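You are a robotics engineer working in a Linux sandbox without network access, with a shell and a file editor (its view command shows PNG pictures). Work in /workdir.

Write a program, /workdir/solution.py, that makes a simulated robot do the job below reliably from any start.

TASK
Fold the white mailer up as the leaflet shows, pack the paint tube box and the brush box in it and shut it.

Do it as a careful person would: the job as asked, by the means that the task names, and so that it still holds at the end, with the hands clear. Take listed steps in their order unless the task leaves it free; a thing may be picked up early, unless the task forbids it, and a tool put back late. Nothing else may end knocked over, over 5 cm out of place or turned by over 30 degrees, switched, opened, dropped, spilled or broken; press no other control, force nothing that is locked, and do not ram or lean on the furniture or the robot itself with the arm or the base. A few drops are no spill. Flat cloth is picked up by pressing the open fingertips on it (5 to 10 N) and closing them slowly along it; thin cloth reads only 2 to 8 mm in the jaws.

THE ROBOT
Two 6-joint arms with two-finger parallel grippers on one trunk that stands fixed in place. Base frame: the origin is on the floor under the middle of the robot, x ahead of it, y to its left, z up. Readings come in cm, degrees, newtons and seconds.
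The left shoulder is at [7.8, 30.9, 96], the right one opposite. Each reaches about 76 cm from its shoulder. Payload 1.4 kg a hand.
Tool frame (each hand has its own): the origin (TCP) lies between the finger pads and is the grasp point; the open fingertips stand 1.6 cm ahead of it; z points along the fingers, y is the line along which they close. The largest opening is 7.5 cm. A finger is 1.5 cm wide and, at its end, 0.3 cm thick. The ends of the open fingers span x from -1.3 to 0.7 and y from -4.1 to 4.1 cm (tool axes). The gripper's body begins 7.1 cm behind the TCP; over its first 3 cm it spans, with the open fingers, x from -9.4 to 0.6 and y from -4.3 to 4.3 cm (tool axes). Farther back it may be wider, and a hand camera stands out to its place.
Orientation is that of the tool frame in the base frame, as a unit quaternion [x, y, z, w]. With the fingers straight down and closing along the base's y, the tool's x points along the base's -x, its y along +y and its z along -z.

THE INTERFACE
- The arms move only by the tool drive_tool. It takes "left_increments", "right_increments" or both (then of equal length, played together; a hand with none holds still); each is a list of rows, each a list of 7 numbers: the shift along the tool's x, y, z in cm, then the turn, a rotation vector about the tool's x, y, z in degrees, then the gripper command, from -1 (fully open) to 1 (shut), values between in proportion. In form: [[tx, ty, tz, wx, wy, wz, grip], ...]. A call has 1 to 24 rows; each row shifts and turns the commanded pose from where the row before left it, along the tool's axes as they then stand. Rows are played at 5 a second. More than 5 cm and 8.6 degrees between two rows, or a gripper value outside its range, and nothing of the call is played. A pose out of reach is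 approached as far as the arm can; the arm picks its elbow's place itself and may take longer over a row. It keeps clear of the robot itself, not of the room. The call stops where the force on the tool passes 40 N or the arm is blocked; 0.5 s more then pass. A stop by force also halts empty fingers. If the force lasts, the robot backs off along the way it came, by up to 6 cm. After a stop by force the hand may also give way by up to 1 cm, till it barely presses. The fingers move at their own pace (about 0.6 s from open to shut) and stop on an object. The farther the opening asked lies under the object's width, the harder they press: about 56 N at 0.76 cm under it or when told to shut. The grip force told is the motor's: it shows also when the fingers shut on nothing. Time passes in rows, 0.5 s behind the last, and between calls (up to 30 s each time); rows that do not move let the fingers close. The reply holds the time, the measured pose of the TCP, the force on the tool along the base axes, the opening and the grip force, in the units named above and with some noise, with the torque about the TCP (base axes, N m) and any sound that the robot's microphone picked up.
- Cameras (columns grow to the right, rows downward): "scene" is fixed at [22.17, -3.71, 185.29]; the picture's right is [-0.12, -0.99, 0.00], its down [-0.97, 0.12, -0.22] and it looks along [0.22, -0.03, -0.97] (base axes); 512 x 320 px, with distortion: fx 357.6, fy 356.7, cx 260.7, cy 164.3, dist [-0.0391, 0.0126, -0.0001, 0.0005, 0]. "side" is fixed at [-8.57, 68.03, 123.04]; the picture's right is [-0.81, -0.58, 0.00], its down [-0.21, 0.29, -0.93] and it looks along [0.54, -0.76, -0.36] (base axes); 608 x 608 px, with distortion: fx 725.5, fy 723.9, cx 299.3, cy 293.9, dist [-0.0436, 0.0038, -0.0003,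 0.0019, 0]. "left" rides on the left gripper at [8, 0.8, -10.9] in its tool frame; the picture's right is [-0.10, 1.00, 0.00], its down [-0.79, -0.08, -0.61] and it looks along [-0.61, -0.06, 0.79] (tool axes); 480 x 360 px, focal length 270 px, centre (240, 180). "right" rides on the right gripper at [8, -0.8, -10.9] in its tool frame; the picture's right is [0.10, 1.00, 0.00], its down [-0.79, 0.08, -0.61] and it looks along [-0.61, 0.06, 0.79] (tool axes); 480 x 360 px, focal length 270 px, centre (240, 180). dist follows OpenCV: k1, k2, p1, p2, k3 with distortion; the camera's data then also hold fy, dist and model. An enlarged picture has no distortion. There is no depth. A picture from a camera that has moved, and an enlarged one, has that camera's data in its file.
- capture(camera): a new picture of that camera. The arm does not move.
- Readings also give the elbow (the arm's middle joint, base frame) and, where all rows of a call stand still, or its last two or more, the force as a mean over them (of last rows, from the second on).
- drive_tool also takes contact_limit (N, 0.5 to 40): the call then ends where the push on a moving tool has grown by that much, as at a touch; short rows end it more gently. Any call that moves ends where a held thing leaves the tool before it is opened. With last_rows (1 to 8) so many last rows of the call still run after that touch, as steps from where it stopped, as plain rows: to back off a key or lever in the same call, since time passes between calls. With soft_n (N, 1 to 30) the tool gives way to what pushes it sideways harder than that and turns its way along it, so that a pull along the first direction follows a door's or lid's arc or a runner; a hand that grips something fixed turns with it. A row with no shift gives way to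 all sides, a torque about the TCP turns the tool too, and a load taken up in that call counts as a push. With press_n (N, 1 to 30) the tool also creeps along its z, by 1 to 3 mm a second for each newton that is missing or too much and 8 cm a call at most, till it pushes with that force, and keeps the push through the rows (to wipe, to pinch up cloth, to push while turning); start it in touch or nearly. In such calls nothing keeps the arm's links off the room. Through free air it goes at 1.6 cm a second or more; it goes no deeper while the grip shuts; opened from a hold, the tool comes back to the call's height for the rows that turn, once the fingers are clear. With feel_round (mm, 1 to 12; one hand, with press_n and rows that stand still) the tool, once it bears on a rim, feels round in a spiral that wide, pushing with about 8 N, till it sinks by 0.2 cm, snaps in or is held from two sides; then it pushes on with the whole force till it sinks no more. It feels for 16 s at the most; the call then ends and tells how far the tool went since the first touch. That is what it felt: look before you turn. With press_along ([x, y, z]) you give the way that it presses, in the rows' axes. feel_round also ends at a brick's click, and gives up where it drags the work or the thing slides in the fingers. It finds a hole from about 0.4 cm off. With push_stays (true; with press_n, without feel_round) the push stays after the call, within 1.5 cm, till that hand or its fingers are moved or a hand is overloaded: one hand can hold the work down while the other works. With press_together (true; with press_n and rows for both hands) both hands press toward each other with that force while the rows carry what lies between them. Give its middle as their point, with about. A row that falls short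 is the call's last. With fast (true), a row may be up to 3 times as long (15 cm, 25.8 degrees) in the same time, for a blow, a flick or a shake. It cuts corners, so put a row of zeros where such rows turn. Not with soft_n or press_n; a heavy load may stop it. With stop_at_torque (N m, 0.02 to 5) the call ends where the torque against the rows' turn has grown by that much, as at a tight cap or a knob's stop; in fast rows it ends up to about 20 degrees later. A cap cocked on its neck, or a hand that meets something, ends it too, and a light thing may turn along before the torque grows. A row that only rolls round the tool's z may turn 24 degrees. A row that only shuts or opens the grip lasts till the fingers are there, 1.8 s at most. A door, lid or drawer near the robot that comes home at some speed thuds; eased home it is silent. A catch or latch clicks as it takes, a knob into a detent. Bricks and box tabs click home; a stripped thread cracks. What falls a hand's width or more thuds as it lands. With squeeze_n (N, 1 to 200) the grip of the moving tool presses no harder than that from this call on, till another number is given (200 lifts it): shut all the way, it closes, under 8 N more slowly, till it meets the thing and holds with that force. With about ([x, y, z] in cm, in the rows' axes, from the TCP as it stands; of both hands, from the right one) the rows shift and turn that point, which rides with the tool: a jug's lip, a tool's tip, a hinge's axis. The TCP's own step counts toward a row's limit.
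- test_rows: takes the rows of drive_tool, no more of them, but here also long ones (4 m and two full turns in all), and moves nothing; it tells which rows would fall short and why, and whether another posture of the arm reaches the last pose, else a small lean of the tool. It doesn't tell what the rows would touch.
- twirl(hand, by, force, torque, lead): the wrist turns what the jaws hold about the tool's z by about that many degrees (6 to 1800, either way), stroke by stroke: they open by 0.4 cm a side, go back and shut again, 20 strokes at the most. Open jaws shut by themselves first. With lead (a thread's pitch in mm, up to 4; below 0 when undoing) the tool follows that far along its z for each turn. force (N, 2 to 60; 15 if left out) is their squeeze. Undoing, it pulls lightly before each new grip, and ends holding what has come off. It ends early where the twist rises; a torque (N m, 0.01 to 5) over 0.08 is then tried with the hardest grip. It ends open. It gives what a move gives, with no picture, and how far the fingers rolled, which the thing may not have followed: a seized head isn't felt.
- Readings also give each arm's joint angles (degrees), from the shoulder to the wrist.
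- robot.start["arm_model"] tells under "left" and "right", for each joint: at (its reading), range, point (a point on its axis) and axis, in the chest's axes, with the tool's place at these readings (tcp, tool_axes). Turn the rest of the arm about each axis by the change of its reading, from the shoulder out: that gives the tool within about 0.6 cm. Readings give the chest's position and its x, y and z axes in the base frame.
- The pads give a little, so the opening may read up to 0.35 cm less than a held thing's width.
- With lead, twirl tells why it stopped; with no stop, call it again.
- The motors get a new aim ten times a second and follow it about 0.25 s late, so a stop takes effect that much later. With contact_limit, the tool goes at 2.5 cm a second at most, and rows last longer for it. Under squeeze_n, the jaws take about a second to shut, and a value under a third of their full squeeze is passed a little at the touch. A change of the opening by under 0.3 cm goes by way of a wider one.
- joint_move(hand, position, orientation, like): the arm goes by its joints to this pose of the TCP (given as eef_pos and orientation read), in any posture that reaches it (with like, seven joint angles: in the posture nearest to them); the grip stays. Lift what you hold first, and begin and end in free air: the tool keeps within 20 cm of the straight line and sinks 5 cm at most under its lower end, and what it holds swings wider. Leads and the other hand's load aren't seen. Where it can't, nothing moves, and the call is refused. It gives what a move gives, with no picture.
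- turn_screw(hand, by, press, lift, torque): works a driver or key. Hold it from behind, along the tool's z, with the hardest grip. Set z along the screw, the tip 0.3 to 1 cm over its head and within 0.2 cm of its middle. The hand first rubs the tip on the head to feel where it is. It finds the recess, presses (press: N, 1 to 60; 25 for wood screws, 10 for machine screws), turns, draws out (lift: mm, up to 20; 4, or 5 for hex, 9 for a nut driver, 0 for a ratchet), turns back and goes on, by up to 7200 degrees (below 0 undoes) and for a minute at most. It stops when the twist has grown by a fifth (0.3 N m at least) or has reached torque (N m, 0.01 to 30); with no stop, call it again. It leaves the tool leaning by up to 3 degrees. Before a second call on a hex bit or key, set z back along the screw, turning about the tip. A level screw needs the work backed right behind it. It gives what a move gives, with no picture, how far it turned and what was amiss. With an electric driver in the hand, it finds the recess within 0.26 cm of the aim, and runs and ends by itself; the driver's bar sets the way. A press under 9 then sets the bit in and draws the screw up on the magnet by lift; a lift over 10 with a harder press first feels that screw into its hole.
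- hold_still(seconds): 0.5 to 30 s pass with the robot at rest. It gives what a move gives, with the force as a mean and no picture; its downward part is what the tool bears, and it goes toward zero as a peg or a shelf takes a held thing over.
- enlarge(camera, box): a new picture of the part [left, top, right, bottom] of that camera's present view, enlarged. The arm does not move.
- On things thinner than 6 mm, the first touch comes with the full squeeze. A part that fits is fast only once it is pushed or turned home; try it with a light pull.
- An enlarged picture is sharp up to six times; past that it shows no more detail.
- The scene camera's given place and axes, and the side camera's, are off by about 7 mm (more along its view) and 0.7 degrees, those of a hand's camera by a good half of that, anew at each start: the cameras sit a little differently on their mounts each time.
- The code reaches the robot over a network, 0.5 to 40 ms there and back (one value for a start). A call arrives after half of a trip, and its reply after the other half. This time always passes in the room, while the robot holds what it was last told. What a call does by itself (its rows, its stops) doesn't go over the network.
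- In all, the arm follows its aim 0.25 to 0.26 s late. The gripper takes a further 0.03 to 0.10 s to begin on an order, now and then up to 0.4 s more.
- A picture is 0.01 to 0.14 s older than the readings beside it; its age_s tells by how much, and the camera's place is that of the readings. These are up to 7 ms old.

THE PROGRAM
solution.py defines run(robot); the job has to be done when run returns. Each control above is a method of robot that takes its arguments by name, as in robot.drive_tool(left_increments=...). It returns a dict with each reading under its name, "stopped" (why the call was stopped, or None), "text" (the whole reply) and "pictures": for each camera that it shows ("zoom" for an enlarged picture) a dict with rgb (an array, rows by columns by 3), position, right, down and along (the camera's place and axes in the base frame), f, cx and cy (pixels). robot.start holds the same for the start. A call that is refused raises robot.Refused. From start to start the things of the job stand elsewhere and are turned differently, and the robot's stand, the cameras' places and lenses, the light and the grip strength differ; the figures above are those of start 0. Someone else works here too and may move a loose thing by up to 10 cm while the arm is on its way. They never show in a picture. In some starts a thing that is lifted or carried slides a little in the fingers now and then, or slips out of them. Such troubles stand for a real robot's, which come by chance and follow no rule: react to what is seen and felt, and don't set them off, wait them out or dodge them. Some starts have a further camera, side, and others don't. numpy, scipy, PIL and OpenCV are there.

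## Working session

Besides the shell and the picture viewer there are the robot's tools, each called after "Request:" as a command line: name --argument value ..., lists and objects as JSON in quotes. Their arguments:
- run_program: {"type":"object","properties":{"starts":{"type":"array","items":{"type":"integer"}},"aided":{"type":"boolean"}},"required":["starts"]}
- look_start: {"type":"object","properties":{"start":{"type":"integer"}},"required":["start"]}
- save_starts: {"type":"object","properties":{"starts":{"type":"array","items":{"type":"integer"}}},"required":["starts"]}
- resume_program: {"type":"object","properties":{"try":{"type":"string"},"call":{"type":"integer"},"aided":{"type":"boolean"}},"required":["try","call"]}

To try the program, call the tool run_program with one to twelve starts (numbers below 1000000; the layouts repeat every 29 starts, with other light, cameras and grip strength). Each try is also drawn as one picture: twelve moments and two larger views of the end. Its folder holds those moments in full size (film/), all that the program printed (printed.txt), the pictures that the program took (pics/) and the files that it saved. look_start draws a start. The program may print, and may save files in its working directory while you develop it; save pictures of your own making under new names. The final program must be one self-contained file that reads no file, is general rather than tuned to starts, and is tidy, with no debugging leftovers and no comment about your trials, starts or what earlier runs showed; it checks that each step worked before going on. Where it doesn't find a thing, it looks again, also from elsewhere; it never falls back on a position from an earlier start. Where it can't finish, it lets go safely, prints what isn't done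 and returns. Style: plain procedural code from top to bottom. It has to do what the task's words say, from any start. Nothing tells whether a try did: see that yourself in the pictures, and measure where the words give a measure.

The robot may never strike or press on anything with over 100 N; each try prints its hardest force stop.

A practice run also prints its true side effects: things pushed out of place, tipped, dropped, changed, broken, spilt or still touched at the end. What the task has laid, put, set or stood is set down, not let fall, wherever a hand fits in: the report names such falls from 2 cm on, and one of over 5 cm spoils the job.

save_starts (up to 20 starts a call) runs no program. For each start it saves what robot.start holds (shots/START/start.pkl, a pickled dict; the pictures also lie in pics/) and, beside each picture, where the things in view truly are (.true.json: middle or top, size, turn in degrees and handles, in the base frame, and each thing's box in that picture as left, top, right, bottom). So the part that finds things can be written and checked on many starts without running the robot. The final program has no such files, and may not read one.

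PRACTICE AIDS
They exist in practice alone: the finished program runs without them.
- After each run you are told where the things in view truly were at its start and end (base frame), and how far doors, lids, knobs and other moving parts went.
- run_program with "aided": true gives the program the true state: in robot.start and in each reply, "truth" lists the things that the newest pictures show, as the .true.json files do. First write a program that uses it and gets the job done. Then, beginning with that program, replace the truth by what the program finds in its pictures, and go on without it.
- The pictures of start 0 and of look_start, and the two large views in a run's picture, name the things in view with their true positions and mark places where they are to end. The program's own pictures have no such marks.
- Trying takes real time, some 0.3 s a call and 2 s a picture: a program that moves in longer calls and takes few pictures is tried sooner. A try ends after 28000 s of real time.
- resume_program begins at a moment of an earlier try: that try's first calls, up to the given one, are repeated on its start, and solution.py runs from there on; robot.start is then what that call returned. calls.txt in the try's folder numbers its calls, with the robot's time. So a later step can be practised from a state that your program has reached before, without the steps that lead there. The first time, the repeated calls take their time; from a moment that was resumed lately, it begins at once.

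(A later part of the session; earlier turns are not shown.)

```bash
cd /workdir; for k in 0 2 13 7 11 4 5; do echo "--- $k"; sed -n '/== wings/,$p' runs/052_start$k/log.txt | grep -v "MARGIN\|out of reach\|no way" | sed -E 's/ (L|R)(in|top|out|be|fe)=[-0-9]+//g' | cut -c1-170 | head -48; done
```

```text
--- 0
== wings at call 296, t=429
300 rim back=86 front=73 Lwing=93 Rwing=93 @41.7 9.6 74.1 y-10 t0
301 rim l tip [-1.6  8.5  4.6] err [-0.6  0.2 -0.3] F [-1  1 10] g 1.15
302 tuck r tip [ 5.9 -1.2 15.8] err [ 0.1 -0.2  0.2] F [ 0 -2  0] g 0.22
303 bent r tip [ 8.1 -1.2 12. ] err [ 0.1 -0.2  0.3] F [0 1 7] g 0.22
304 bent back=80 front=73 Lwing=93 lid=-28 Rwing=93 tuck flap=124 @41.7 9.5 74.1 y-10 t0
306 bent back=80 front=73 Lwing=93 lid=-28 Rwing=93 tuck flap=125 @41.7 9.5 74.1 y-10 t0
311 bent back=81 front=73 Lwing=93 lid=3 Rwing=93 tuck flap=67 @41.6 9.4 74.1 y-10 t0
variant B
== tuck at call 311, t=464
316 half back=92 front=73 Lwing=93 lid=34 Rwing=93 tuck flap=67 @41.0 9.4 74.1 y-14 t0
319 closing back=92 front=73 Lwing=93 lid=62 Rwing=93 tuck flap=67 @41.0 9.4 74.1 y-14 t0
322 closing front=73 Lwing=93 lid=72 Rwing=93 tuck flap=65 @41.0 9.4 74.1 y-14 t0
325 closing back=92 front=73 Lwing=93 lid=76 Rwing=93 tuck flap=57 @41.0 9.4 74.1 y-14 t0
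329 closed back=92 front=73 Lwing=93 lid=81 Rwing=93 tuck flap=40 @41.0 9.4 74.1 y-14 t0
329 closed r tip [-1.5  0.5  6.6] err [0.7 0.5 1.1] F [1 0 6] g 0.03
330 TEXT ['stopped in row 7 (right hand): the arm was blocked (hand on something outside); the commanded pose is now the ']
330 STOP l tip [-1.5  8.4  5. ] err [-0.6 -0.2  0.1] F [0 0 0] g 1.11
330 STOP r tip [-1.4  0.8  5.8] err [0.9 0.8 0.3] F [-1 -1  2] g 0.03
332 stop back=92 front=72 Lwing=93 lid=90 Rwing=93 tuck flap=-9 @41.0 9.4 74.1 y-14 t0
333 TEXT ['stopped in row 12 (right hand): the arm was blocked (hand on something outside); the commanded pose is now the']
333 STOP l tip [-1.5  8.4  5. ] err [-0.5 -0.2  0.1] F [ 1 -1 -1] g 1.11
333 STOP r tip [-1.7  0.8  5.8] err [0.6 0.8 0.3] F [ 0 -1  2] g 0.03
335 stop back=92 front=72 Lwing=93 lid=91 Rwing=93 tuck flap=-11 @41.2 9.6 74.1 y-14 t0
336 TEXT ['stopped in row 12 (right hand): the arm was blocked; the commanded pose is now the measured one']
336 STOP l tip [-1.7  8.2  4.7] err [-0.7 -0.4 -0.2] F [0 0 2] g 1.21
336 STOP r tip [-1.7  0.8  5.7] err [0.5 0.8 0.2] F [ 0 -1  3] g 0.03
338 stop back=92 front=72 Lwing=93 lid=91 Rwing=93 tuck flap=-13 @41.3 9.5 74.1 y-13 t0
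--- 2
== wings at call 293, t=426
297 rim back=89 front=68 Lwing=94 Rwing=94 @42.8 9.6 74.1 y-10 t0
298 rim l tip [-1.2  8.5  4.7] err [-0.2  0.2 -0.1] F [ 0  0 11] g 1.12
299 tuck r tip [ 4.9 -1.1 15.7] err [-0.1 -0.1 -0. ] F [ 0 -1  2] g 0.2
300 bent r tip [ 7.6 -1.4 11.7] err [ 0.1 -0.4 -0.1] F [0 1 6] g 0.24
301 bent back=81 front=68 Lwing=94 lid=-26 Rwing=94 tuck flap=126 @43.0 9.5 74.1 y-9 t0
303 bent back=80 front=68 Lwing=94 lid=-26 Rwing=94 tuck flap=126 @43.0 9.5 74.1 y-9 t0
308 bent back=87 front=68 Lwing=94 Rwing=94 tuck flap=69 @42.8 9.5 74.1 y-10 t0
variant B
== tuck at call 308, t=462
313 half back=92 front=68 Lwing=94 lid=14 Rwing=94 tuck flap=69 @40.1 9.5 74.1 y-27 t0
316 closing back=92 Lwing=94 lid=3 Rwing=93 tuck flap=69 @33.8 13.0 74.1 y-55 t0
319 closing back=92 Lwing=94 lid=4 Rwing=93 tuck flap=69 @33.8 13.0 74.2 y-55 t0
322 closing back=92 Lwing=94 lid=6 Rwing=93 tuck flap=69 @33.8 13.1 74.1 y-55 t0
326 closed back=92 Lwing=94 lid=3 Rwing=93 @32.9 13.8 74.2 y-54 t1
326 closed r tip [ 6.5 -0.7  2.5] err [ 1.  -2.8 -3. ] F [1 1 2] g 0.0
330 pressed back=92 Lwing=94 lid=17 @32.3 16.1 74.2 y-67 t7
330 closed r tip [ 2.4 -2.4  2.3] err [0. 0. 0.] F [ 1 -1  1] g 0.0
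336 shut  @14.1 22.2 13.9 y49 t162
== close at call 336, t=482
339 square l tip [ 3.3 -4.  11.1] err [0. 0. 0.] F [0 2 2] g 0.01
339 square r tip [ 6.  -7.3  7.5] err [0. 0. 0.] F [-1 -2  0] g 0.0
341 square  @14.1 22.2 13.9 y49 t162
343 square l tip [ 3.4 -3.7 10.9] err [0. 0. 0.] F [1 0 2] g 0.01
343 square r tip [ 5.4 -6.7  6.7] err [0. 0. 0.] F [ 0 -1  0] g 0.0
345 square  @14.1 22.2 13.9 y49 t162
347 square l tip [ 3.4 -3.7 10.9] err [ 0. -0. -0.] F [0 0 1] g 0.01
347 square r tip [ 5.3 -6.7  6.6] err [0. 0. 0.] F [ 0  0 -1] g 0.0
349 square  @14.1 22.2 13.9 y49 t162
350 square l tip [ 3.4 -3.7 10.9] err [0. 0. 0.] F [0 0 0] g 0.01
350 square r tip [ 5.1 -6.5  6.4] err [0. 0. 0.] F [ 0 -3  0] g 0.0
352 square  @14.1 22.2 13.9 y49 t162
357 squared  @14.1 22.2 13.9 y49 t162
361 end  @14.1 22.2 13.9 y49 t162
== square at call 361, t=513
--- 13
== wings at call 276, t=392
280 rim back=86 front=69 Lwing=92 Rwing=93 @41.8 9.7 74.1 y-9 t0
281 rim l tip [-1.6  8.3  4.7] err [-0.6 -0.  -0.2] F [ 0  0 10] g 1.17
282 tuck r tip [ 5.6 -0.9 15.9] err [0.1 0.1 0.2] F [-1  0  0] g 0.24
283 bent r tip [ 8.1 -1.1 11.6] err [ 0.1 -0.1 -0.1] F [ 0 -2  7] g 0.21
284 bent back=81 front=69 Lwing=92 lid=-31 Rwing=93 tuck flap=127 @41.9 9.7 74.1 y-8 t0
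286 bent back=81 front=69 Lwing=92 lid=-31 Rwing=93 tuck flap=128 @41.9 9.7 74.1 y-8 t0
291 bent back=81 front=69 Lwing=92 Rwing=93 tuck flap=64 @41.8 9.6 74.1 y-9 t0
variant B
== tuck at call 291, t=428
296 half back=92 front=69 Lwing=92 lid=30 Rwing=93 tuck flap=64 @41.4 9.5 74.1 y-12 t0
299 closing back=92 front=69 Lwing=92 lid=51 Rwing=93 tuck flap=64 @41.3 9.5 74.1 y-12 t0
302 closing back=92 front=69 Lwing=92 lid=71 Rwing=93 tuck flap=64 @41.3 9.5 74.1 y-12 t0
305 closing back=92 front=69 Lwing=92 lid=73 Rwing=93 tuck flap=60 @41.3 9.5 74.1 y-12 t0
309 closed back=92 front=69 Lwing=92 lid=80 Rwing=93 tuck flap=41 @41.3 9.5 74.1 y-12 t0
309 closed r tip [-1.3  0.5  6.4] err [0.9 0.5 0.9] F [ 1 -1  7] g 0.02
310 TEXT ['stopped in row 7 (right hand): the arm was blocked (hand on something outside); the commanded pose is now the ']
310 STOP l tip [-1.5  8.1  5. ] err [-0.5 -0.4  0.1] F [0 1 1] g 1.14
310 STOP r tip [-1.2  0.7  5.9] err [1.1 0.7 0.4] F [0 0 2] g 0.02
312 stop back=92 front=66 Lwing=92 lid=88 Rwing=93 tuck flap=6 @41.4 9.6 74.1 y-12 t0
313 TEXT ['stopped in row 12 (right hand): the arm was blocked; the commanded pose is now the measured one']
313 STOP l tip [-1.7  8.   4.7] err [-0.8 -0.5 -0.2] F [0 1 2] g 1.13
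313 STOP r tip [-1.4  0.4  5.7] err [0.9 0.4 0.2] F [1 0 2] g 0.02
315 stop back=92 front=66 Lwing=92 lid=90 Rwing=93 tuck flap=-4 @41.5 9.5 74.1 y-11 t0
316 TEXT ['stopped in row 12 (right hand): the arm was blocked; the commanded pose is now the measured one']
316 STOP l tip [-1.7  8.   4.7] err [-0.7 -0.5 -0.2] F [-1  1  3] g 1.15
316 STOP r tip [-1.7  0.3  5.6] err [0.6 0.3 0. ] F [ 1 -1  3] g 0.02
318 stop back=92 front=66 Lwing=92 lid=91 Rwing=93 tuck flap=-8 @41.7 9.5 74.1 y-11 t0
--- 7
== wings at call 282, t=414
286 rim back=85 front=66 Lwing=92 Rwing=101 @41.8 9.8 74.1 y-10 t0
287 rim l tip [-1.1  8.2  4.6] err [-0.1 -0.1 -0.3] F [ 0  1 10] g 1.12
288 tuck r tip [ 5.8 -1.1 15.9] err [ 0.1 -0.1  0.2] F [1 1 1] g 0.18
289 bent r tip [ 7.7 -1.1 12.3] err [-0.4 -0.1  0.7] F [-4 -6  9] g 0.21
290 bent back=82 front=66 Lwing=92 lid=-23 Rwing=101 tuck flap=119 @42.2 9.8 74.1 y-9 t0
292 bent back=81 front=66 Lwing=92 lid=-27 Rwing=100 tuck flap=124 @42.1 9.8 74.1 y-9 t0
297 bent back=88 front=66 Lwing=92 Rwing=100 tuck flap=65 @42.0 9.8 74.1 y-10 t0
300 knee back=89 front=66 Lwing=92 lid=13 Rwing=100 tuck flap=100 @42.0 9.8 74.1 y-10 t0
302 pinched r tip [ 3.7 -0.7 11.9] err [-0.4  0.3  1. ] F [ 0 -1  3] g 1.44
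303 tuck back=91 front=66 Lwing=92 Rwing=100 tuck flap=154 @42.0 9.8 74.1 y-10 t0
307 tuck back=90 front=66 Lwing=92 Rwing=100 tuck flap=83 @42.0 9.8 74.1 y-10 t0
== tuck at call 307, t=463
312 half back=92 front=66 Lwing=92 lid=41 Rwing=100 tuck flap=83 @41.8 9.7 74.1 y-11 t0
315 closing back=92 front=66 Lwing=94 lid=63 Rwing=100 tuck flap=83 @41.8 9.7 74.1 y-11 t0
318 closing back=92 front=66 Lwing=96 lid=74 Rwing=100 tuck flap=83 @41.8 9.7 74.1 y-11 t0
321 closing back=92 front=66 Lwing=96 lid=74 Rwing=100 tuck flap=83 @41.8 9.7 74.1 y-11 t0
325 closed back=92 front=66 Lwing=104 lid=84 Rwing=100 tuck flap=88 @41.8 9.7 74.1 y-11 t0
325 closed r tip [-2.1  0.4  6.2] err [0.5 0.4 0.6] F [1 1 5] g 0.0
328 pressed front=66 Lwing=92 lid=92 Rwing=100 tuck flap=87 @41.8 9.7 74.1 y-11 t0
328 closed r tip [-2.6 -0.4  5. ] err [-0.  -0.4 -0.5] F [ 1  0 13] g 0.0
330 TEXT ['stopped in row 9 (left hand): the held thing left the tool; the commanded pose is now the measured one']
330 STOP l tip [-0.6 13.   9.7] err [ 0.4 -3.3 -3.2] F [0 0 0] g 1.06
330 STOP r tip [ -2.5 -10.   15.2] err [ 0.1 -0.  -0.1] F [ 0 -1  0] g 0.0
332 stop back=92 front=66 Lwing=92 lid=48 Rwing=100 tuck flap=83 @42.5 12.9 74.1 y-9 t0
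336 shut Lwing=92 lid=48 Rwing=100 tuck flap=83 @42.5 12.9 74.1 y-9 t0
== close at call 336, t=484
339 square l tip [-7.   1.3  3.4] err [ 0.2 -0.1  0.1] F [-6  1  4] g 0.0
339 square r tip [4.8 3.  3.2] err [-0.4 -0.  -0.1] F [ 7 -2  0] g 0.0
341 square back=92 front=71 Lwing=92 lid=45 Rwing=100 tuck flap=89 @42.1 12.9 74.1 y-13 t0
342 square l tip [-6.8  1.4  3.4] err [ 0.4 -0.   0.1] F [-10   2   6] g 0.0
342 square r tip [4.6 3.  3.2] err [-0.6 -0.  -0.1] F [ 9 -2  1] g 0.0
344 square back=92 front=72 Lwing=92 lid=45 Rwing=100 tuck flap=89 @42.0 12.9 74.1 y-13 t0
345 TEXT ['stopped in row 5 (right hand): the arm was blocked (hand on something outside); the commanded pose is now the ']
345 STOP l tip [-7.5  1.3  3.5] err [-0.3 -0.1  0.2] F [ 0  0 -1] g 0.0
345 STOP r tip [4.9 3.2 3.3] err [-0.3  0.2  0. ] F [0 0 0] g 0.0
347 stop back=92 front=73 Lwing=92 lid=43 tuck flap=86 @41.9 12.9 74.1 y-14 t0
348 TEXT ['stopped in row 16 (right hand): the arm was blocked (hand on something outside); the commanded pose is now the']
348 STOP l tip [-7.4  1.5  3.6] err [-0.2  0.1  0.3] F [-1 -1  0] g 0.0
348 STOP r tip [4.8 3.1 3.5] err [-0.4  0.1  0.2] F [0 1 0] g 0.0
350 stop back=92 front=74 Lwing=92 lid=42 Rwing=100 tuck flap=83 @41.7 12.7 74.1 y-19 t0
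351 TEXT ['stopped in row 16 (right hand): the arm was blocked (hand on something outside); the commanded pose is now the']
351 STOP l tip [-7.2  1.5  3.5] err [-0.   0.1  0.2] F [0 0 0] g 0.0
351 STOP r tip [4.6 3.5 3.7] err [-0.6  0.5  0.4] F [-1  0  1] g 0.0
353 stop back=92 front=74 Lwing=92 lid=41 Rwing=100 tuck flap=84 @41.5 12.5 74.1 y-20 t0
--- 11
== wings at call 276, t=396
280 rim back=87 front=67 Lwing=94 Rwing=93 @41.6 9.8 74.1 y-10 t0
281 rim l tip [-1.4  8.3  4.7] err [-0.4  0.  -0.2] F [ 0  1 10] g 1.13
282 tuck r tip [ 5.4 -1.  15.8] err [ 0.1 -0.   0.1] F [ 1 -1  2] g 0.21
283 bent r tip [ 8.  -1.1 11.6] err [ 0.1 -0.1 -0.1] F [0 1 7] g 0.21
284 bent back=82 front=67 Lwing=94 lid=-31 Rwing=93 tuck flap=127 @41.6 9.8 74.1 y-10 t0
286 bent back=82 front=67 Lwing=94 lid=-31 Rwing=93 tuck flap=127 @41.6 9.8 74.1 y-10 t0
291 bent back=88 front=67 Lwing=94 lid=2 Rwing=93 tuck flap=64 @41.6 9.8 74.1 y-10 t0
294 knee back=89 front=67 Lwing=94 lid=12 Rwing=93 tuck flap=96 @41.5 9.8 74.1 y-10 t0
296 TEXT ['stopped in row 3 (right hand): the held thing left the tool; the commanded pose is now the measured one']
296 STOP l tip [-1.4  8.   5. ] err [-0.4 -0.3  0.1] F [0 0 0] g 1.12
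296 STOP r tip [ 3.5 -1.  11.7] err [-0.3  0.   0.9] F [-1  1  1] g 1.73
298 stop back=91 front=67 Lwing=94 Rwing=93 tuck flap=147 @41.5 9.7 74.1 y-10 t0
299 pinched r tip [ 3.7 -0.7 11.7] err [-0.1  0.3  0.9] F [0 0 2] g 1.4
300 tuck back=91 front=67 Lwing=94 Rwing=93 tuck flap=153 @41.6 9.8 74.1 y-9 t0
304 tuck back=91 front=67 Lwing=94 Rwing=93 tuck flap=86 @41.6 9.8 74.1 y-9 t0
== tuck at call 304, t=446
309 half back=92 front=67 Lwing=94 lid=42 Rwing=93 tuck flap=86 @41.1 9.8 74.1 y-12 t0
312 closing front=67 Lwing=94 lid=68 Rwing=93 tuck flap=85 @41.1 9.8 74.1 y-12 t0
315 closing front=67 Lwing=96 lid=78 Rwing=93 tuck flap=87 @41.1 9.8 74.1 y-12 t0
318 closing front=67 Lwing=104 lid=85 Rwing=93 tuck flap=88 @41.1 9.8 74.1 y-12 t0
322 closed front=67 Lwing=94 lid=92 Rwing=93 tuck flap=87 @41.2 9.8 74.1 y-12 t0
322 closed r tip [-3.2 -0.5  5.2] err [-0.4 -0.5 -0.3] F [ 1 -2  8] g 0.0
325 pressed front=67 Lwing=94 lid=92 Rwing=93 tuck flap=87 @41.2 9.8 74.1 y-12 t0
325 closed r tip [-3.2 -0.9  4.9] err [-0.5 -0.9 -0.6] F [ 0 -1 14] g 0.0
327 TEXT ['stopped in row 8 (left hand): the held thing left the tool; the commanded pose is now the measured one']
327 STOP l tip [-0.6 12.4  8.9] err [ 0.4 -3.9 -3.9] F [1 0 1] g 1.1
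327 STOP r tip [-2.6 -9.9 15.2] err [ 0.1  0.1 -0. ] F [ 1  0 -1] g 0.0
329 stop back=92 front=67 Lwing=94 lid=53 Rwing=93 tuck flap=86 @42.0 12.4 74.1 y-11 t0
333 shut Lwing=94 Rwing=93 tuck flap=86 @42.0 12.4 74.1 y-11 t0
== close at call 333, t=465
336 square l tip [-7.   1.3  3.4] err [ 0.1 -0.1  0.1] F [-7  0  3] g 0.0
336 square r tip [4.8 2.9 3.5] err [-0.3 -0.1  0.2] F [7 0 1] g 0.0
338 square back=92 front=71 Lwing=94 lid=51 Rwing=93 tuck flap=89 @41.4 12.3 74.1 y-15 t0
339 square l tip [-6.8  1.4  3.5] err [ 0.3 -0.   0.2] F [-9  2  6] g 0.0
339 square r tip [4.5 3.  3.4] err [-0.6  0.   0.1] F [ 8 -4  4] g 0.0
341 square back=92 front=72 Lwing=94 lid=50 Rwing=93 tuck flap=90 @41.4 12.3 74.1 y-15 t0
342 square l tip [-6.6  1.4  3.5] err [ 0.5 -0.   0.2] F [-13   2   6] g 0.0
342 square r tip [4.3 3.  3.4] err [-0.8  0.   0.1] F [13 -2  4] g 0.0
344 square back=92 front=73 Lwing=94 lid=50 Rwing=93 tuck flap=91 @41.4 12.3 74.1 y-15 t0
345 STOP l tip [-7.5  1.3  3.5] err [-0.4 -0.1  0.2] F [-1 -1  1] g 0.0
345 STOP r tip [5.  3.1 3.6] err [-0.1  0.1  0.3] F [1 0 1] g 0.0
347 stop back=92 front=73 Lwing=94 lid=50 tuck flap=86 @41.3 12.3 74.1 y-16 t0
348 STOP l tip [-7.8  1.5  3.5] err [-0.7  0.1  0.2] F [ 0 -1  0] g 0.0
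348 STOP r tip [4.7 3.1 3.7] err [-0.4  0.1  0.4] F [ 0 -1  0] g 0.0
350 stop back=92 front=74 Lwing=94 lid=48 Rwing=93 tuck flap=86 @40.9 12.2 74.1 y-20 t0
351 STOP l tip [-8.   1.4  3.5] err [-0.9  0.   0.2] F [ 0  0 -1] g 0.0
351 STOP r tip [5.  3.3 4. ] err [-0.1  0.3  0.7] F [0 1 1] g 0.0
--- 4
== wings at call 292, t=425
296 rim back=85 front=66 Lwing=93 Rwing=92 @41.6 9.9 74.1 y-9 t0
297 rim l tip [-1.3  8.4  4.7] err [-0.3  0.1 -0.1] F [ 1 -1  9] g 1.2
298 tuck r tip [ 6.1 -0.9 15.9] err [0.1 0.1 0.2] F [1 1 0] g 0.22
299 bent r tip [ 8.2 -1.  11.7] err [0.  0.  0.1] F [1 1 6] g 0.22
300 bent back=82 front=66 Lwing=93 lid=-32 Rwing=92 tuck flap=126 @41.8 9.9 74.1 y-8 t0
302 bent back=82 front=66 Lwing=93 lid=-32 Rwing=92 tuck flap=126 @41.7 9.9 74.1 y-8 t0
307 bent back=83 front=66 Lwing=93 Rwing=92 tuck flap=64 @41.6 9.8 74.1 y-9 t0
310 knee back=83 front=66 Lwing=93 lid=15 Rwing=92 tuck flap=101 @41.6 9.8 74.1 y-9 t0
312 pinched r tip [ 4.1 -0.6 11.8] err [-0.1  0.4  0.9] F [ 0 -1  3] g 1.34
313 tuck back=86 front=66 Lwing=93 lid=4 Rwing=92 tuck flap=157 @41.5 9.8 74.1 y-10 t0
317 tuck back=86 front=66 Lwing=93 Rwing=92 tuck flap=85 @41.5 9.8 74.1 y-10 t0
== tuck at call 317, t=474
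322 half back=92 front=66 Lwing=93 lid=32 Rwing=92 tuck flap=85 @41.0 9.7 74.1 y-13 t0
325 closing back=92 front=66 Lwing=93 lid=58 Rwing=92 tuck flap=85 @41.0 9.7 74.1 y-13 t0
328 closing back=92 front=66 Lwing=93 lid=73 Rwing=92 tuck flap=85 @41.0 9.7 74.1 y-13 t0
331 closing back=92 front=66 Lwing=93 lid=80 Rwing=92 tuck flap=87 @41.0 9.7 74.1 y-13 t0
335 closed back=92 front=66 Lwing=93 lid=92 Rwing=92 tuck flap=87 @41.0 9.7 74.1 y-13 t0
335 closed r tip [-2.1 -0.   5.4] err [ 0.2 -0.  -0.1] F [ 1 -2  9] g 0.03
338 pressed back=92 front=66 Lwing=93 lid=92 Rwing=92 tuck flap=87 @41.0 9.7 74.1 y-13 t0
338 closed r tip [-2.1 -0.4  5.2] err [ 0.2 -0.4 -0.3] F [ 1  2 12] g 0.03
343 shut Lwing=93 lid=53 Rwing=92 tuck flap=85 @41.0 9.7 74.1 y-13 t0
== close at call 343, t=493
346 square l tip [-6.6  1.6  3.6] err [0.5 0.2 0.3] F [-6  1  2] g 0.0
346 square r tip [4.9 2.8 3.2] err [-0.6 -0.2 -0.1] F [ 5 -1  0] g 0.03
348 square back=92 front=69 Lwing=93 lid=52 Rwing=92 tuck flap=86 @40.7 9.6 74.1 y-16 t0
349 square l tip [-6.4  1.6  3.7] err [0.7 0.2 0.4] F [-10   3   7] g 0.0
349 square r tip [4.7 2.8 3.1] err [-0.8 -0.2 -0.2] F [ 8 -3  2] g 0.03
351 square back=92 front=70 Lwing=93 lid=52 Rwing=92 tuck flap=87 @40.7 9.6 74.2 y-16 t0
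352 square l tip [-6.2  1.6  3.8] err [1.  0.2 0.5] F [-11   4   9] g 0.0
352 square r tip [4.4 2.7 3. ] err [-1.1 -0.3 -0.3] F [13 -3  3] g 0.03
354 square back=92 front=72 Lwing=93 lid=51 Rwing=92 tuck flap=89 @40.7 9.6 74.1 y-16 t0
355 TEXT ['stopped in row 5 (right hand): the arm was blocked (hand on something outside); the commanded pose is now the ']
355 STOP l tip [-7.   1.6  3.8] err [0.2 0.2 0.5] F [-1  0  0] g 0.0
355 STOP r tip [4.9 3.2 3.3] err [-0.7  0.2 -0. ] F [2 1 0] g 0.03
357 stop back=92 front=73 Lwing=93 lid=49 tuck flap=89 @40.4 9.7 74.1 y-16 t0
358 TEXT ['stopped in row 16 (right hand): the arm was blocked (hand on something outside); the commanded pose is now the']
358 STOP l tip [-7.3  1.8  3.8] err [-0.1  0.4  0.5] F [-1  0  0] g 0.0
358 STOP r tip [4.4 2.6 3.2] err [-1.2 -0.4 -0.1] F [0 1 1] g 0.03
360 stop back=92 front=74 Lwing=93 lid=48 tuck flap=85 @39.8 9.4 74.1 y-24 t0
361 TEXT ['stopped in row 16 (left hand): the arm was blocked (hand on something outside); the commanded pose is now the ']
361 STOP l tip [-7.1  1.7  3.8] err [0.1 0.3 0.5] F [ 1 -1  0] g 0.0
361 STOP r tip [4.2 2.7 3.2] err [-1.4 -0.3 -0.1] F [0 1 0] g 0.03
363 stop back=92 front=75 Lwing=93 lid=48 tuck flap=86 @39.6 9.2 74.1 y-24 t0
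--- 5
== wings at call 278, t=411
282 rim back=84 front=69 Lwing=94 Rwing=93 @41.7 9.8 74.1 y-10 t0
283 rim l tip [-1.4  8.5  4.8] err [-0.4  0.2 -0.1] F [ 0  0 11] g 1.15
284 tuck r tip [ 6.3 -0.9 16.1] err [0.2 0.1 0.4] F [1 1 1] g 0.18
285 bent r tip [ 8.4 -1.  11.1] err [ 0.   0.  -0.4] F [1 2 6] g 0.18
286 bent back=81 front=69 Lwing=94 lid=-36 Rwing=93 tuck flap=129 @41.7 9.8 74.1 y-10 t0
288 bent back=81 front=69 Lwing=94 lid=-36 Rwing=93 tuck flap=130 @41.7 9.8 74.1 y-10 t0
293 bent back=81 front=69 Lwing=94 lid=2 Rwing=93 tuck flap=66 @41.7 9.8 74.1 y-10 t0
variant B
== tuck at call 293, t=447
298 half back=92 front=69 Lwing=94 lid=28 Rwing=93 tuck flap=66 @41.3 9.7 74.1 y-13 t0
301 closing back=92 front=69 Lwing=94 lid=50 Rwing=93 tuck flap=66 @41.3 9.7 74.1 y-13 t0
304 closing back=92 front=69 Lwing=94 lid=64 Rwing=93 tuck flap=66 @41.2 9.7 74.1 y-13 t0
307 closing back=92 front=69 Lwing=94 lid=64 Rwing=93 tuck flap=66 @41.2 9.7 74.1 y-13 t0
311 closed back=92 front=69 Lwing=94 lid=64 Rwing=93 tuck flap=66 @41.2 9.7 74.1 y-13 t0
311 closed r tip [0.2 1.3 7.4] err [2.2 1.3 1.9] F [2 1 8] g 0.0
312 TEXT ['stopped in row 7 (right hand): the arm was blocked (hand on something outside); the commanded pose is now the ']
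312 STOP l tip [-1.3  8.3  5. ] err [-0.4 -0.1  0.1] F [-1 -1  1] g 1.07
312 STOP r tip [1.7 1.5 7.9] err [3.8 1.5 2.4] F [2 1 1] g 0.0
314 stop back=92 front=69 Lwing=94 lid=51 Rwing=93 tuck flap=66 @41.2 9.7 74.1 y-13 t0
315 TEXT ['stopped in row 16 (right hand): the arm was blocked (hand on something outside); the commanded pose is now the']
315 STOP l tip [-1.3  8.3  5. ] err [-0.4 -0.2  0.1] F [-1  0  0] g 1.07
315 STOP r tip [1.7 0.9 7.7] err [3.8 0.9 2.2] F [1 0 2] g 0.0
317 stop back=92 front=69 Lwing=94 lid=52 Rwing=93 tuck flap=66 @41.1 9.7 74.1 y-13 t0
318 TEXT ['stopped in row 16 (right hand): the arm was blocked; the commanded pose is now the measured one']
318 STOP l tip [-1.4  8.2  4.8] err [-0.4 -0.2 -0.1] F [0 1 3] g 1.15
318 STOP r tip [1.7 0.3 7.3] err [3.8 0.3 1.8] F [0 1 1] g 0.0
320 stop back=92 Lwing=94 lid=47 Rwing=93 tuck flap=66 @40.3 9.9 74.1 y-17 t0
```

```bash
cd /workdir && for d in runs/050_start* runs/052_start{0,7}; do echo "--- $d"; grep -E "^[0-9]+ [a-zA-Z0-9]+ .*front=" $d/log.txt | sed -E 's/^([0-9]+ [a-zA-Z0-9]+).*back=([-0-9]+).*front=([-0-9]+).*/\1 b\2 f\3;/' | grep ";" | tr '\n' ' ' | cut -c1-700; echo; grep "^(" $d/log.txt; done; sed -n '/^def over/,/^def wrap/p' src/s4.py
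```

```text
--- runs/050_start0
87 creased b82 f42; 99 over b88 f146; 103 front b88 f87; 113 fearL b90 f87; 122 fearL b90 f81; 132 bearL b86 f81; 139 under b83 f81; 152 swapped b86 f81; 157 station2 b86 f81; 166 fearR b86 f82; 176 bearR b86 f82; 183 under b86 f82; 

(94 r4.3 T4)(100 r3.8 T5)(109 r3.8 T5)(122 r3.8 T5)(135 r3.8 T6)(139 r3.7 T7)(142 r3.7 T8)(143 r3.6 T9)(144 r3.6 T10)
--- runs/050_start11
88 creased b83 f41; 99 over b87 f144; 103 front b87 f86; 113 fearR b87 f81; 123 bearR b86 f81; 130 under b84 f81; 143 swapped b87 f82; 148 station2 b87 f82; 157 fearL b87 f82; 167 bearL b86 f82; 174 under b86 f82; 

(95 r4.4 T3)(101 r3.8 T4)(112 r3.8 T5)(128 r3.8 T5)(139 r3.8 T5)(143 r3.7 T6)(144 r3.7 T7)(145 r3.7 T8)
--- runs/050_start13
87 creased b84 f41; 99 over b87 f145; 103 front b87 f87; 113 fearL b91 f87; 122 fearL b91 f83; 132 bearL b86 f83; 139 under b84 f83; 152 no b89 f79; 

(94 r4.6 T4)(101 r4.1 T4)(112 r4.1 T5)(122 r3.9 T5)(133 r3.9 T6)(139 r3.9 T7)(142 r3.9 T8)(144 r3.8 T9)(145 r3.9 T10)
--- runs/050_start15
87 creased b83 f42; 99 over b86 f144; 103 front b86 f86; 113 fearR b85 f81; 123 bearR b86 f81; 130 under b81 f81; 

(97 r4.4 T3)(102 r3.7 T4)(109 r3.6 T5)(119 r3.7 T6)(132 r3.6 T6)(139 r3.6 T7)(142 r3.6 T8)(143 r3.6 T9)(144 r3.6 T10)
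--- runs/050_start2

--- runs/050_start4

--- runs/050_start7
93 creased b85 f43; 103 over b88 f142; 107 front b88 f85; 117 fearR b88 f80; 127 bearR b85 f80; 134 under b84 f80; 147 swapped b86 f81; 152 station2 b86 f81; 161 fearL b86 f81; 171 bearL b86 f81; 178 under b86 f81; 204 carriedl b86 f80; 212 carriedr b86 f80; 229 held b86 f80; 238 wingR b88 f80; 241 held b88 f80; 262 held b88 f80; 278 rim b89 f80; 282 bent b80 f80; 284 bent b80 f80; 289 bent b80 f80; 292 knee b87 f80; 295 tuck b90 f80; 300 tuck b90 f80; 305 half b92 f81; 308 closing b92 f81; 311 closing b92 f81; 

(96 r4.4 T3)(103 r3.8 T4)(112 r3.8 T5)(125 r3.9 T5)(138 r3.9 T5)(142 r3.8 T6)(144 r3.8 T7)
--- runs/052_start0
87 creased b82 f41; 95 over b87 f126; 99 front b87 f75; 115 fearL b86 f70; 127 bearL b86 f70; 134 under b80 f70; 148 swapped b86 f70; 153 station2 b86 f70; 168 fearR b86 f73; 181 fearR b86 f74; 200 under b85 f73; 231 carriedl b85 f73; 239 carriedr b85 f73; 300 rim b86 f73; 304 bent b80 f73; 306 bent b80 f73; 311 bent b81 f73; 316 half b92 f73; 319 closing b92 f73; 325 closing b92 f73; 329 closed b92 f73; 332 stop b92 f72; 335 stop b92 f72; 338 stop b92 f72; 

(95 r4.4 T4)(99 r3.8 T5)(108 r3.8 T5)(120 r3.8 T6)(128 r3.8 T6)
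--- runs/052_start7
93 creased b85 f43; 100 over b87 f122; 104 front b87 f72; 119 fearR b88 f66; 131 bearR b86 f66; 138 under b82 f66; 152 swapped b85 f66; 157 station2 b85 f66; 172 fearL b85 f66; 191 under b85 f66; 217 carriedl b85 f66; 225 carriedr b85 f66; 286 rim b85 f66; 290 bent b82 f66; 292 bent b81 f66; 297 bent b88 f66; 300 knee b89 f66; 303 tuck b91 f66; 307 tuck b90 f66; 312 half b92 f66; 315 closing b92 f66; 318 closing b92 f66; 321 closing b92 f66; 325 closed b92 f66; 332 stop b92 f66; 341 square b92 f71; 344 square b92 f72; 347 stop b92 f73; 350 stop b92 f74; 353 stop b92 f74; 

(95 r4.3 T3)(102 r3.7 T4)(111 r3.8 T5)(125 r3.8 T5)
def over():
    s,A,Bk=sides(); s=-s; a=S['ang']['front']; t=shove(s,a); T=4
    go(**{A:hold_down(),Bk:[by(t,-1.2,0,4),by(t,-1.2,0,0)]})
    go(**{Bk:[shove(s,a,3) for a in np.linspace(a,90,4)]},n=2); aim=90; trail=''
    for k in range(12):
        p=tipb(Bk); a=np.degrees(np.arctan2(p[2]-.15,-4.4-p[0]))%360+6; T=np.clip(T+.1*(aim-a),2,12); trail+='(%.0f r%.1f T%.0f)'%(a,np.hypot(p[2]-.15,p[0]+4.4),T)
        if a>144: break
        aim=min(a+15,154); go(**{Bk:shove(s,aim,T)},n=2)
    print(trail); wait(30); look('over',A)
    go(**{Bk:[shove(s,130,3),shove(s,100,1),shove(s,70),by(shove(s,70),0,3*s,5)]},n=3); measure('front','front','back',front=89,back=88,fearL=-10,fearR=-10)
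def wrap(h,o,t,n,a,lean,flip,k,lead=0,low=0,r=3.,pinch=2):
```

View /workdir/runs/052_start11/film.png

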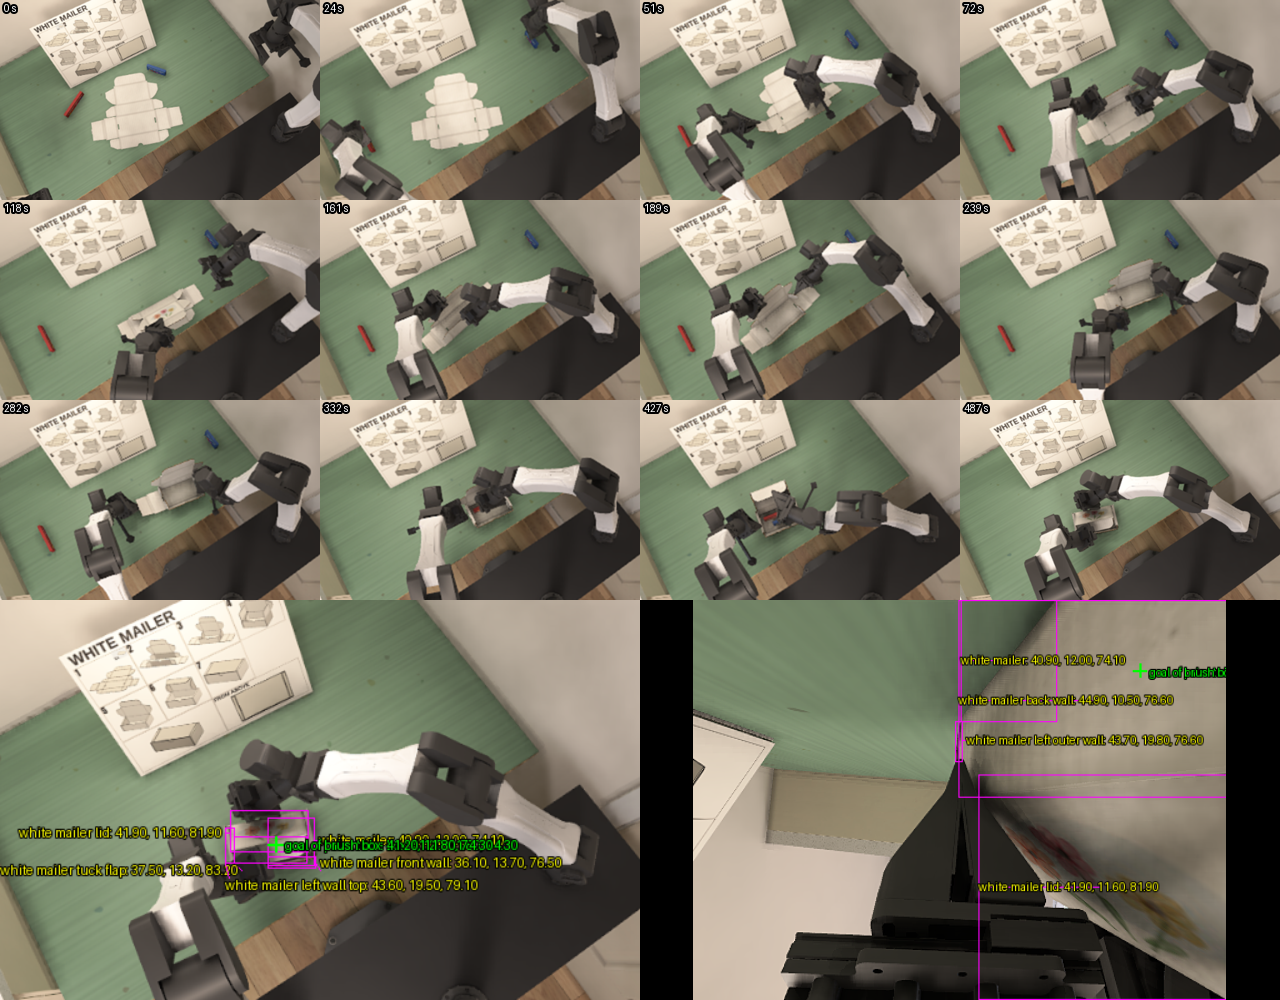

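```bash
cd /workdir && cat tools/geo.py | head -90; grep -n "pinched\|fear" runs/052_start11/log.txt | cut -c1-150 | head -12
```

```text
import json,glob,sys,os
for f in ('lib1','kin','vis0'): exec(open(f'/workdir/src/{f}.py').read())
from scipy.spatial import ConvexHull
def load(path):
    c=json.load(open(path[:-4]+'.json'))
    for k in ('position','right','down','along'): c[k]=np.array(c[k],float)
    c['rgb']=cv2.imread(path)[:,:,::-1].copy()
    return c
def save(name,ims,cols=2):
    if not isinstance(ims,list): ims=[ims]
    h=max(i.shape[0] for i in ims); w=max(i.shape[1] for i in ims); cols=min(cols,len(ims))
    M=np.full((h*((len(ims)+cols-1)//cols),w*cols,3),255,np.uint8)
    for k,i in enumerate(ims): M[k//cols*h:k//cols*h+i.shape[0],k%cols*w:k%cols*w+i.shape[1]]=i
    cv2.imwrite('/workdir/v/'+name+'.png',M[:,:,::-1])
def boxv(x,y,z): return np.array([[a,b,c] for a in x for b in y for c in z],float)
def cyl(a,b,r,n=10):
    a,b=np.array(a,float),np.array(b,float); F=frame(b-a,x=[.3,.5,.8]); t=np.arange(n)*2*np.pi/n
    ring=r*(np.cos(t)[:,None]*F[:,0]+np.sin(t)[:,None]*F[:,1]); return np.vstack([a+ring,b+ring])
def hand_parts(h,g):
    P={}
    lev=[(1.45,-.6,.25),(-.85,-2.6,.5),(-4,-5.5,1.5),(-6,-9.4,2.),(-7.1,-9.4,2.)]
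    for s in (1,-1):
        for i,(a,b) in enumerate(zip(lev,lev[1:])):
            P['f%+d_%d'%(s,i)]=np.array([[x,s*(g/2+y),z] for z,x0,t in (a,b) for x in (x0,.6) for y in (0,t)])
    P['body']=boxv((-9.4,.6),(-4.3,4.3),(-10.1,-7.1))
    P['motor']=cyl((-4.45,0,-10.1),(-4.45,0,-19),3.2)
    s=SIDE[h]; ax=frame([-.61,-.06*s,.79],y=[-.1*s,1,0]); cam=np.array([8,.8*s,-10.9])
    P['cam']=boxv((-1.4,1.4),(-1.4,1.4),(-2.8,0))@ax.T+cam
    P['boom']=cyl((-2,0,-13),cam-1.4*ax[:,2],.6,6)
    return P
def arm_parts(h,p,R):
    q,m=ik(h,p,R); s=SIDE[h]; yaw=np.radians(-s*q[0]); e=np.array([np.cos(yaw),np.sin(yaw),0])
    way=lambda a:np.sin(np.radians(a))*e+[0,0,np.cos(np.radians(a))]
    A=np.array([6,30*s,96])+2*e; E=A+26.4*way(q[1]); V=E+25.22*way(q[1]+q[2]-13.77); W=V+7.4*way(q[1]+q[2]+q[3])
    return {'upper':cyl(A,E,3.2),'fore':cyl(E,V,3.2),'wrist':cyl(V,W,3.5),'block':cyl(W,W+10.5*way(q[1]+q[2]+q[3]-90),3.2)}
def parts(h,p,R,g,arm=True):
    P={k:p+v@R.T for k,v in hand_parts(h,g).items()}
    if arm: P.update(arm_parts(h,p,R))
    return P
def wire(im,c,P,col,up=1):
    for v in P.values():
        if ((v-c['position'])@c['along']).min()<1: continue
        q=proj(c,v)*up; cv2.polylines(im,[cv2.convexHull(q.astype(np.float32)).astype(np.int32)],True,col,1,cv2.LINE_AA)
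    return im
from functools import lru_cache
def surf(v,step=.6):
    H=ConvexHull(v); out=[v]
    for t in H.simplices:
        a,b,c=v[t]; n=int(max(np.linalg.norm(b-a),np.linalg.norm(c-a),np.linalg.norm(c-b))/step)+1
        i,j=np.mgrid[:n+1,:n+1]; k=i+j<=n; out.append(a+i[k,None]/n*(b-a)+j[k,None]/n*(c-a))
    p=np.vstack(out); return p[np.unique(np.round(p/(step*.7)),axis=0,return_index=True)[1]]
@lru_cache(None)
def hand_geo(h,g):
    P=hand_parts(h,g); pts=[np.vstack([v,surf(v,.25 if k.endswith('_0') else .45 if k[0]=='f' else .8)]) for k,v in P.items()]
    return np.vstack(pts),np.concatenate([[k]*len(p) for k,p in zip(P,pts)]),{k:np.unique(ConvexHull(v).equations.round(5),axis=0) for k,v in P.items()}
def seg_of(h,p,R):
    q,m=ik(h,p,R); s=SIDE[h]; yaw=np.radians(-s*q[0]); e=np.array([np.cos(yaw),np.sin(yaw),0])
    way=lambda a:np.sin(np.radians(a))*e+[0,0,np.cos(np.radians(a))]
    A=np.array([6,30*s,96])+2*e; E=A+26.4*way(q[1]); V=E+25.22*way(q[1]+q[2]-13.77); d=way(q[1]+q[2]+q[3]); W=V+7.4*d
    out=way(q[1]+q[2]+q[3]-90)
    return np.array([V,(V+W)/2,W,W+4*out,W+7.5*out,V+(E-V)*.25,V+(E-V)*.5])
def hand_hand(A,Bb):
    (pa,Ra,ga),(pb,Rb,gb)=A,Bb
    Pa,Na,_=hand_geo('left',round(ga,1)); Pb,Nb,Eb=hand_geo('right',round(gb,1))
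    X=(pa+Pa@Ra.T-pb)@Rb; best=(99,'')
    for k,E in Eb.items():
        d=(X@E[:,:3].T+E[:,3]).max(1); i=d.argmin()
        if d[i]<best[0]: best=(d[i],Na[i]+'/'+k)
    wa,wb=seg_of('left',pa,Ra),seg_of('right',pb,Rb)
    for w,P,nm in ((wa,pb+Pb[::3]@Rb.T,'wristL'),(wb,pa+Pa[::3]@Ra.T,'wristR')):
        d=np.linalg.norm(w[:,None]-P,axis=2).min()-3.6
        if d<best[0]: best=(d,nm)
    d=np.linalg.norm(wa[:,None]-wb,axis=2).min()-7.2
    return (d,'wrists') if d<best[0] else best
def hand_body(h,p,R,g):
    P=np.vstack([p+hand_geo(h,round(g,1))[0][::2]@R.T]); d=np.maximum(P[:,0]-13,np.abs(P[:,2]-90.5)-1.5).min()
    w=seg_of(h,p,R); return min(d,(np.hypot(np.maximum(w[:,0]-13,0),np.maximum(np.abs(w[:,2]-90.5)-1.5,0))-3.6).min())
def hand_table(h,p,R,g):
    P,N,_=hand_geo(h,round(g,1)); z=(p+P@R.T)[:,2]-74; k=np.array([not n.endswith('_0') for n in N]); return z[k].min()
def hand_card(h,p,R,g,ang,o,Rb,skip=()):
    P,N,_=hand_geo(h,round(g,1)); X=(p+P@R.T-o)@Rb; out={}
    for k,(Rk,t) in place(ang).items():
        if k in skip: continue
        Y=(X-t)@Rk; Q=np.array(PANELS[k][3]); near=(np.abs(Y[:,2])<2)&(Y[:,:2]>Q.min(0)-2).all(1)&(Y[:,:2]<Q.max(0)+2).all(1)
        if not near.any(): continue
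        Y=Y[near]; a=Q[:,None]; e=np.roll(Q,-1,0)[:,None]-a
        s=(((Y[:,:2]-a)*e).sum(2)/(e*e).sum(2)).clip(0,1); d2=np.linalg.norm(Y[:,:2]-a-s[...,None]*e,axis=2).min(0)
        d2=np.where(inside(Q,Y[:,:2]),-d2,d2); dz=np.abs(Y[:,2])-.15
        d=np.where((d2>0)&(dz>0),np.hypot(d2,dz),np.maximum(d2,dz)); i=d.argmin(); out[k]=(round(float(d[i]),2),N[near][i])
    W=(seg_of(h,p,R)-o)@Rb
42:108 pinched r tip [-4.8 -5.6  2.6] err [ 0.2 -0.2  0. ] F [ 1 -1  0] g 0.58
43:112 fearR back=88 front=68 Rfe=92 @41.4 9.1 74.2 y10 t0
44:== fear at call 112, t=180
45:120 pinched r tip [ 4.1 -6.1  2.3] err [-0.3 -0.7 -0.4] F [-1 -1  1] g 0.48
49:136 pinched r tip [ 0.7 -8.2  2.9] err [ 0.5 -0.3  0.4] F [3 2 0] g 0.87
56:163 pinched l tip [-4.7  5.6  2.7] err [0.5 0.2 0.2] F [3 0 0] g 0.42
57:167 fearL back=87 front=67 Lfe=92 Lin=13 Rbe=89 Rfe=89 Rin=98 Rout=90 Rtop=83 @42.2 -9.9 74.5 y-10 t2
58:175 pinched l tip [4.3 5.7 2.6] err [-0.1  0.3 -0. ] F [-1  1 -1] g 0.49
62:191 pinched l tip [0.2 7.7 2.3] err [ 0.  -0.3 -0.1] F [ 2 -5 -2] g 0.88
78:245 pinched r tip [ 4.5 -4.9  9.1] err [-0.2 -0.2 -0.2] F [-3 -2  0] g 0.56
83:269 pinched l tip [4.5 5.  8.9] err [-0.2  0.4 -0.4] F [-1  1  0] g 0.47
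98:299 pinched r tip [ 3.7 -0.7 11.7] err [-0.1  0.3  0.9] F [0 0 2] g 1.4
```

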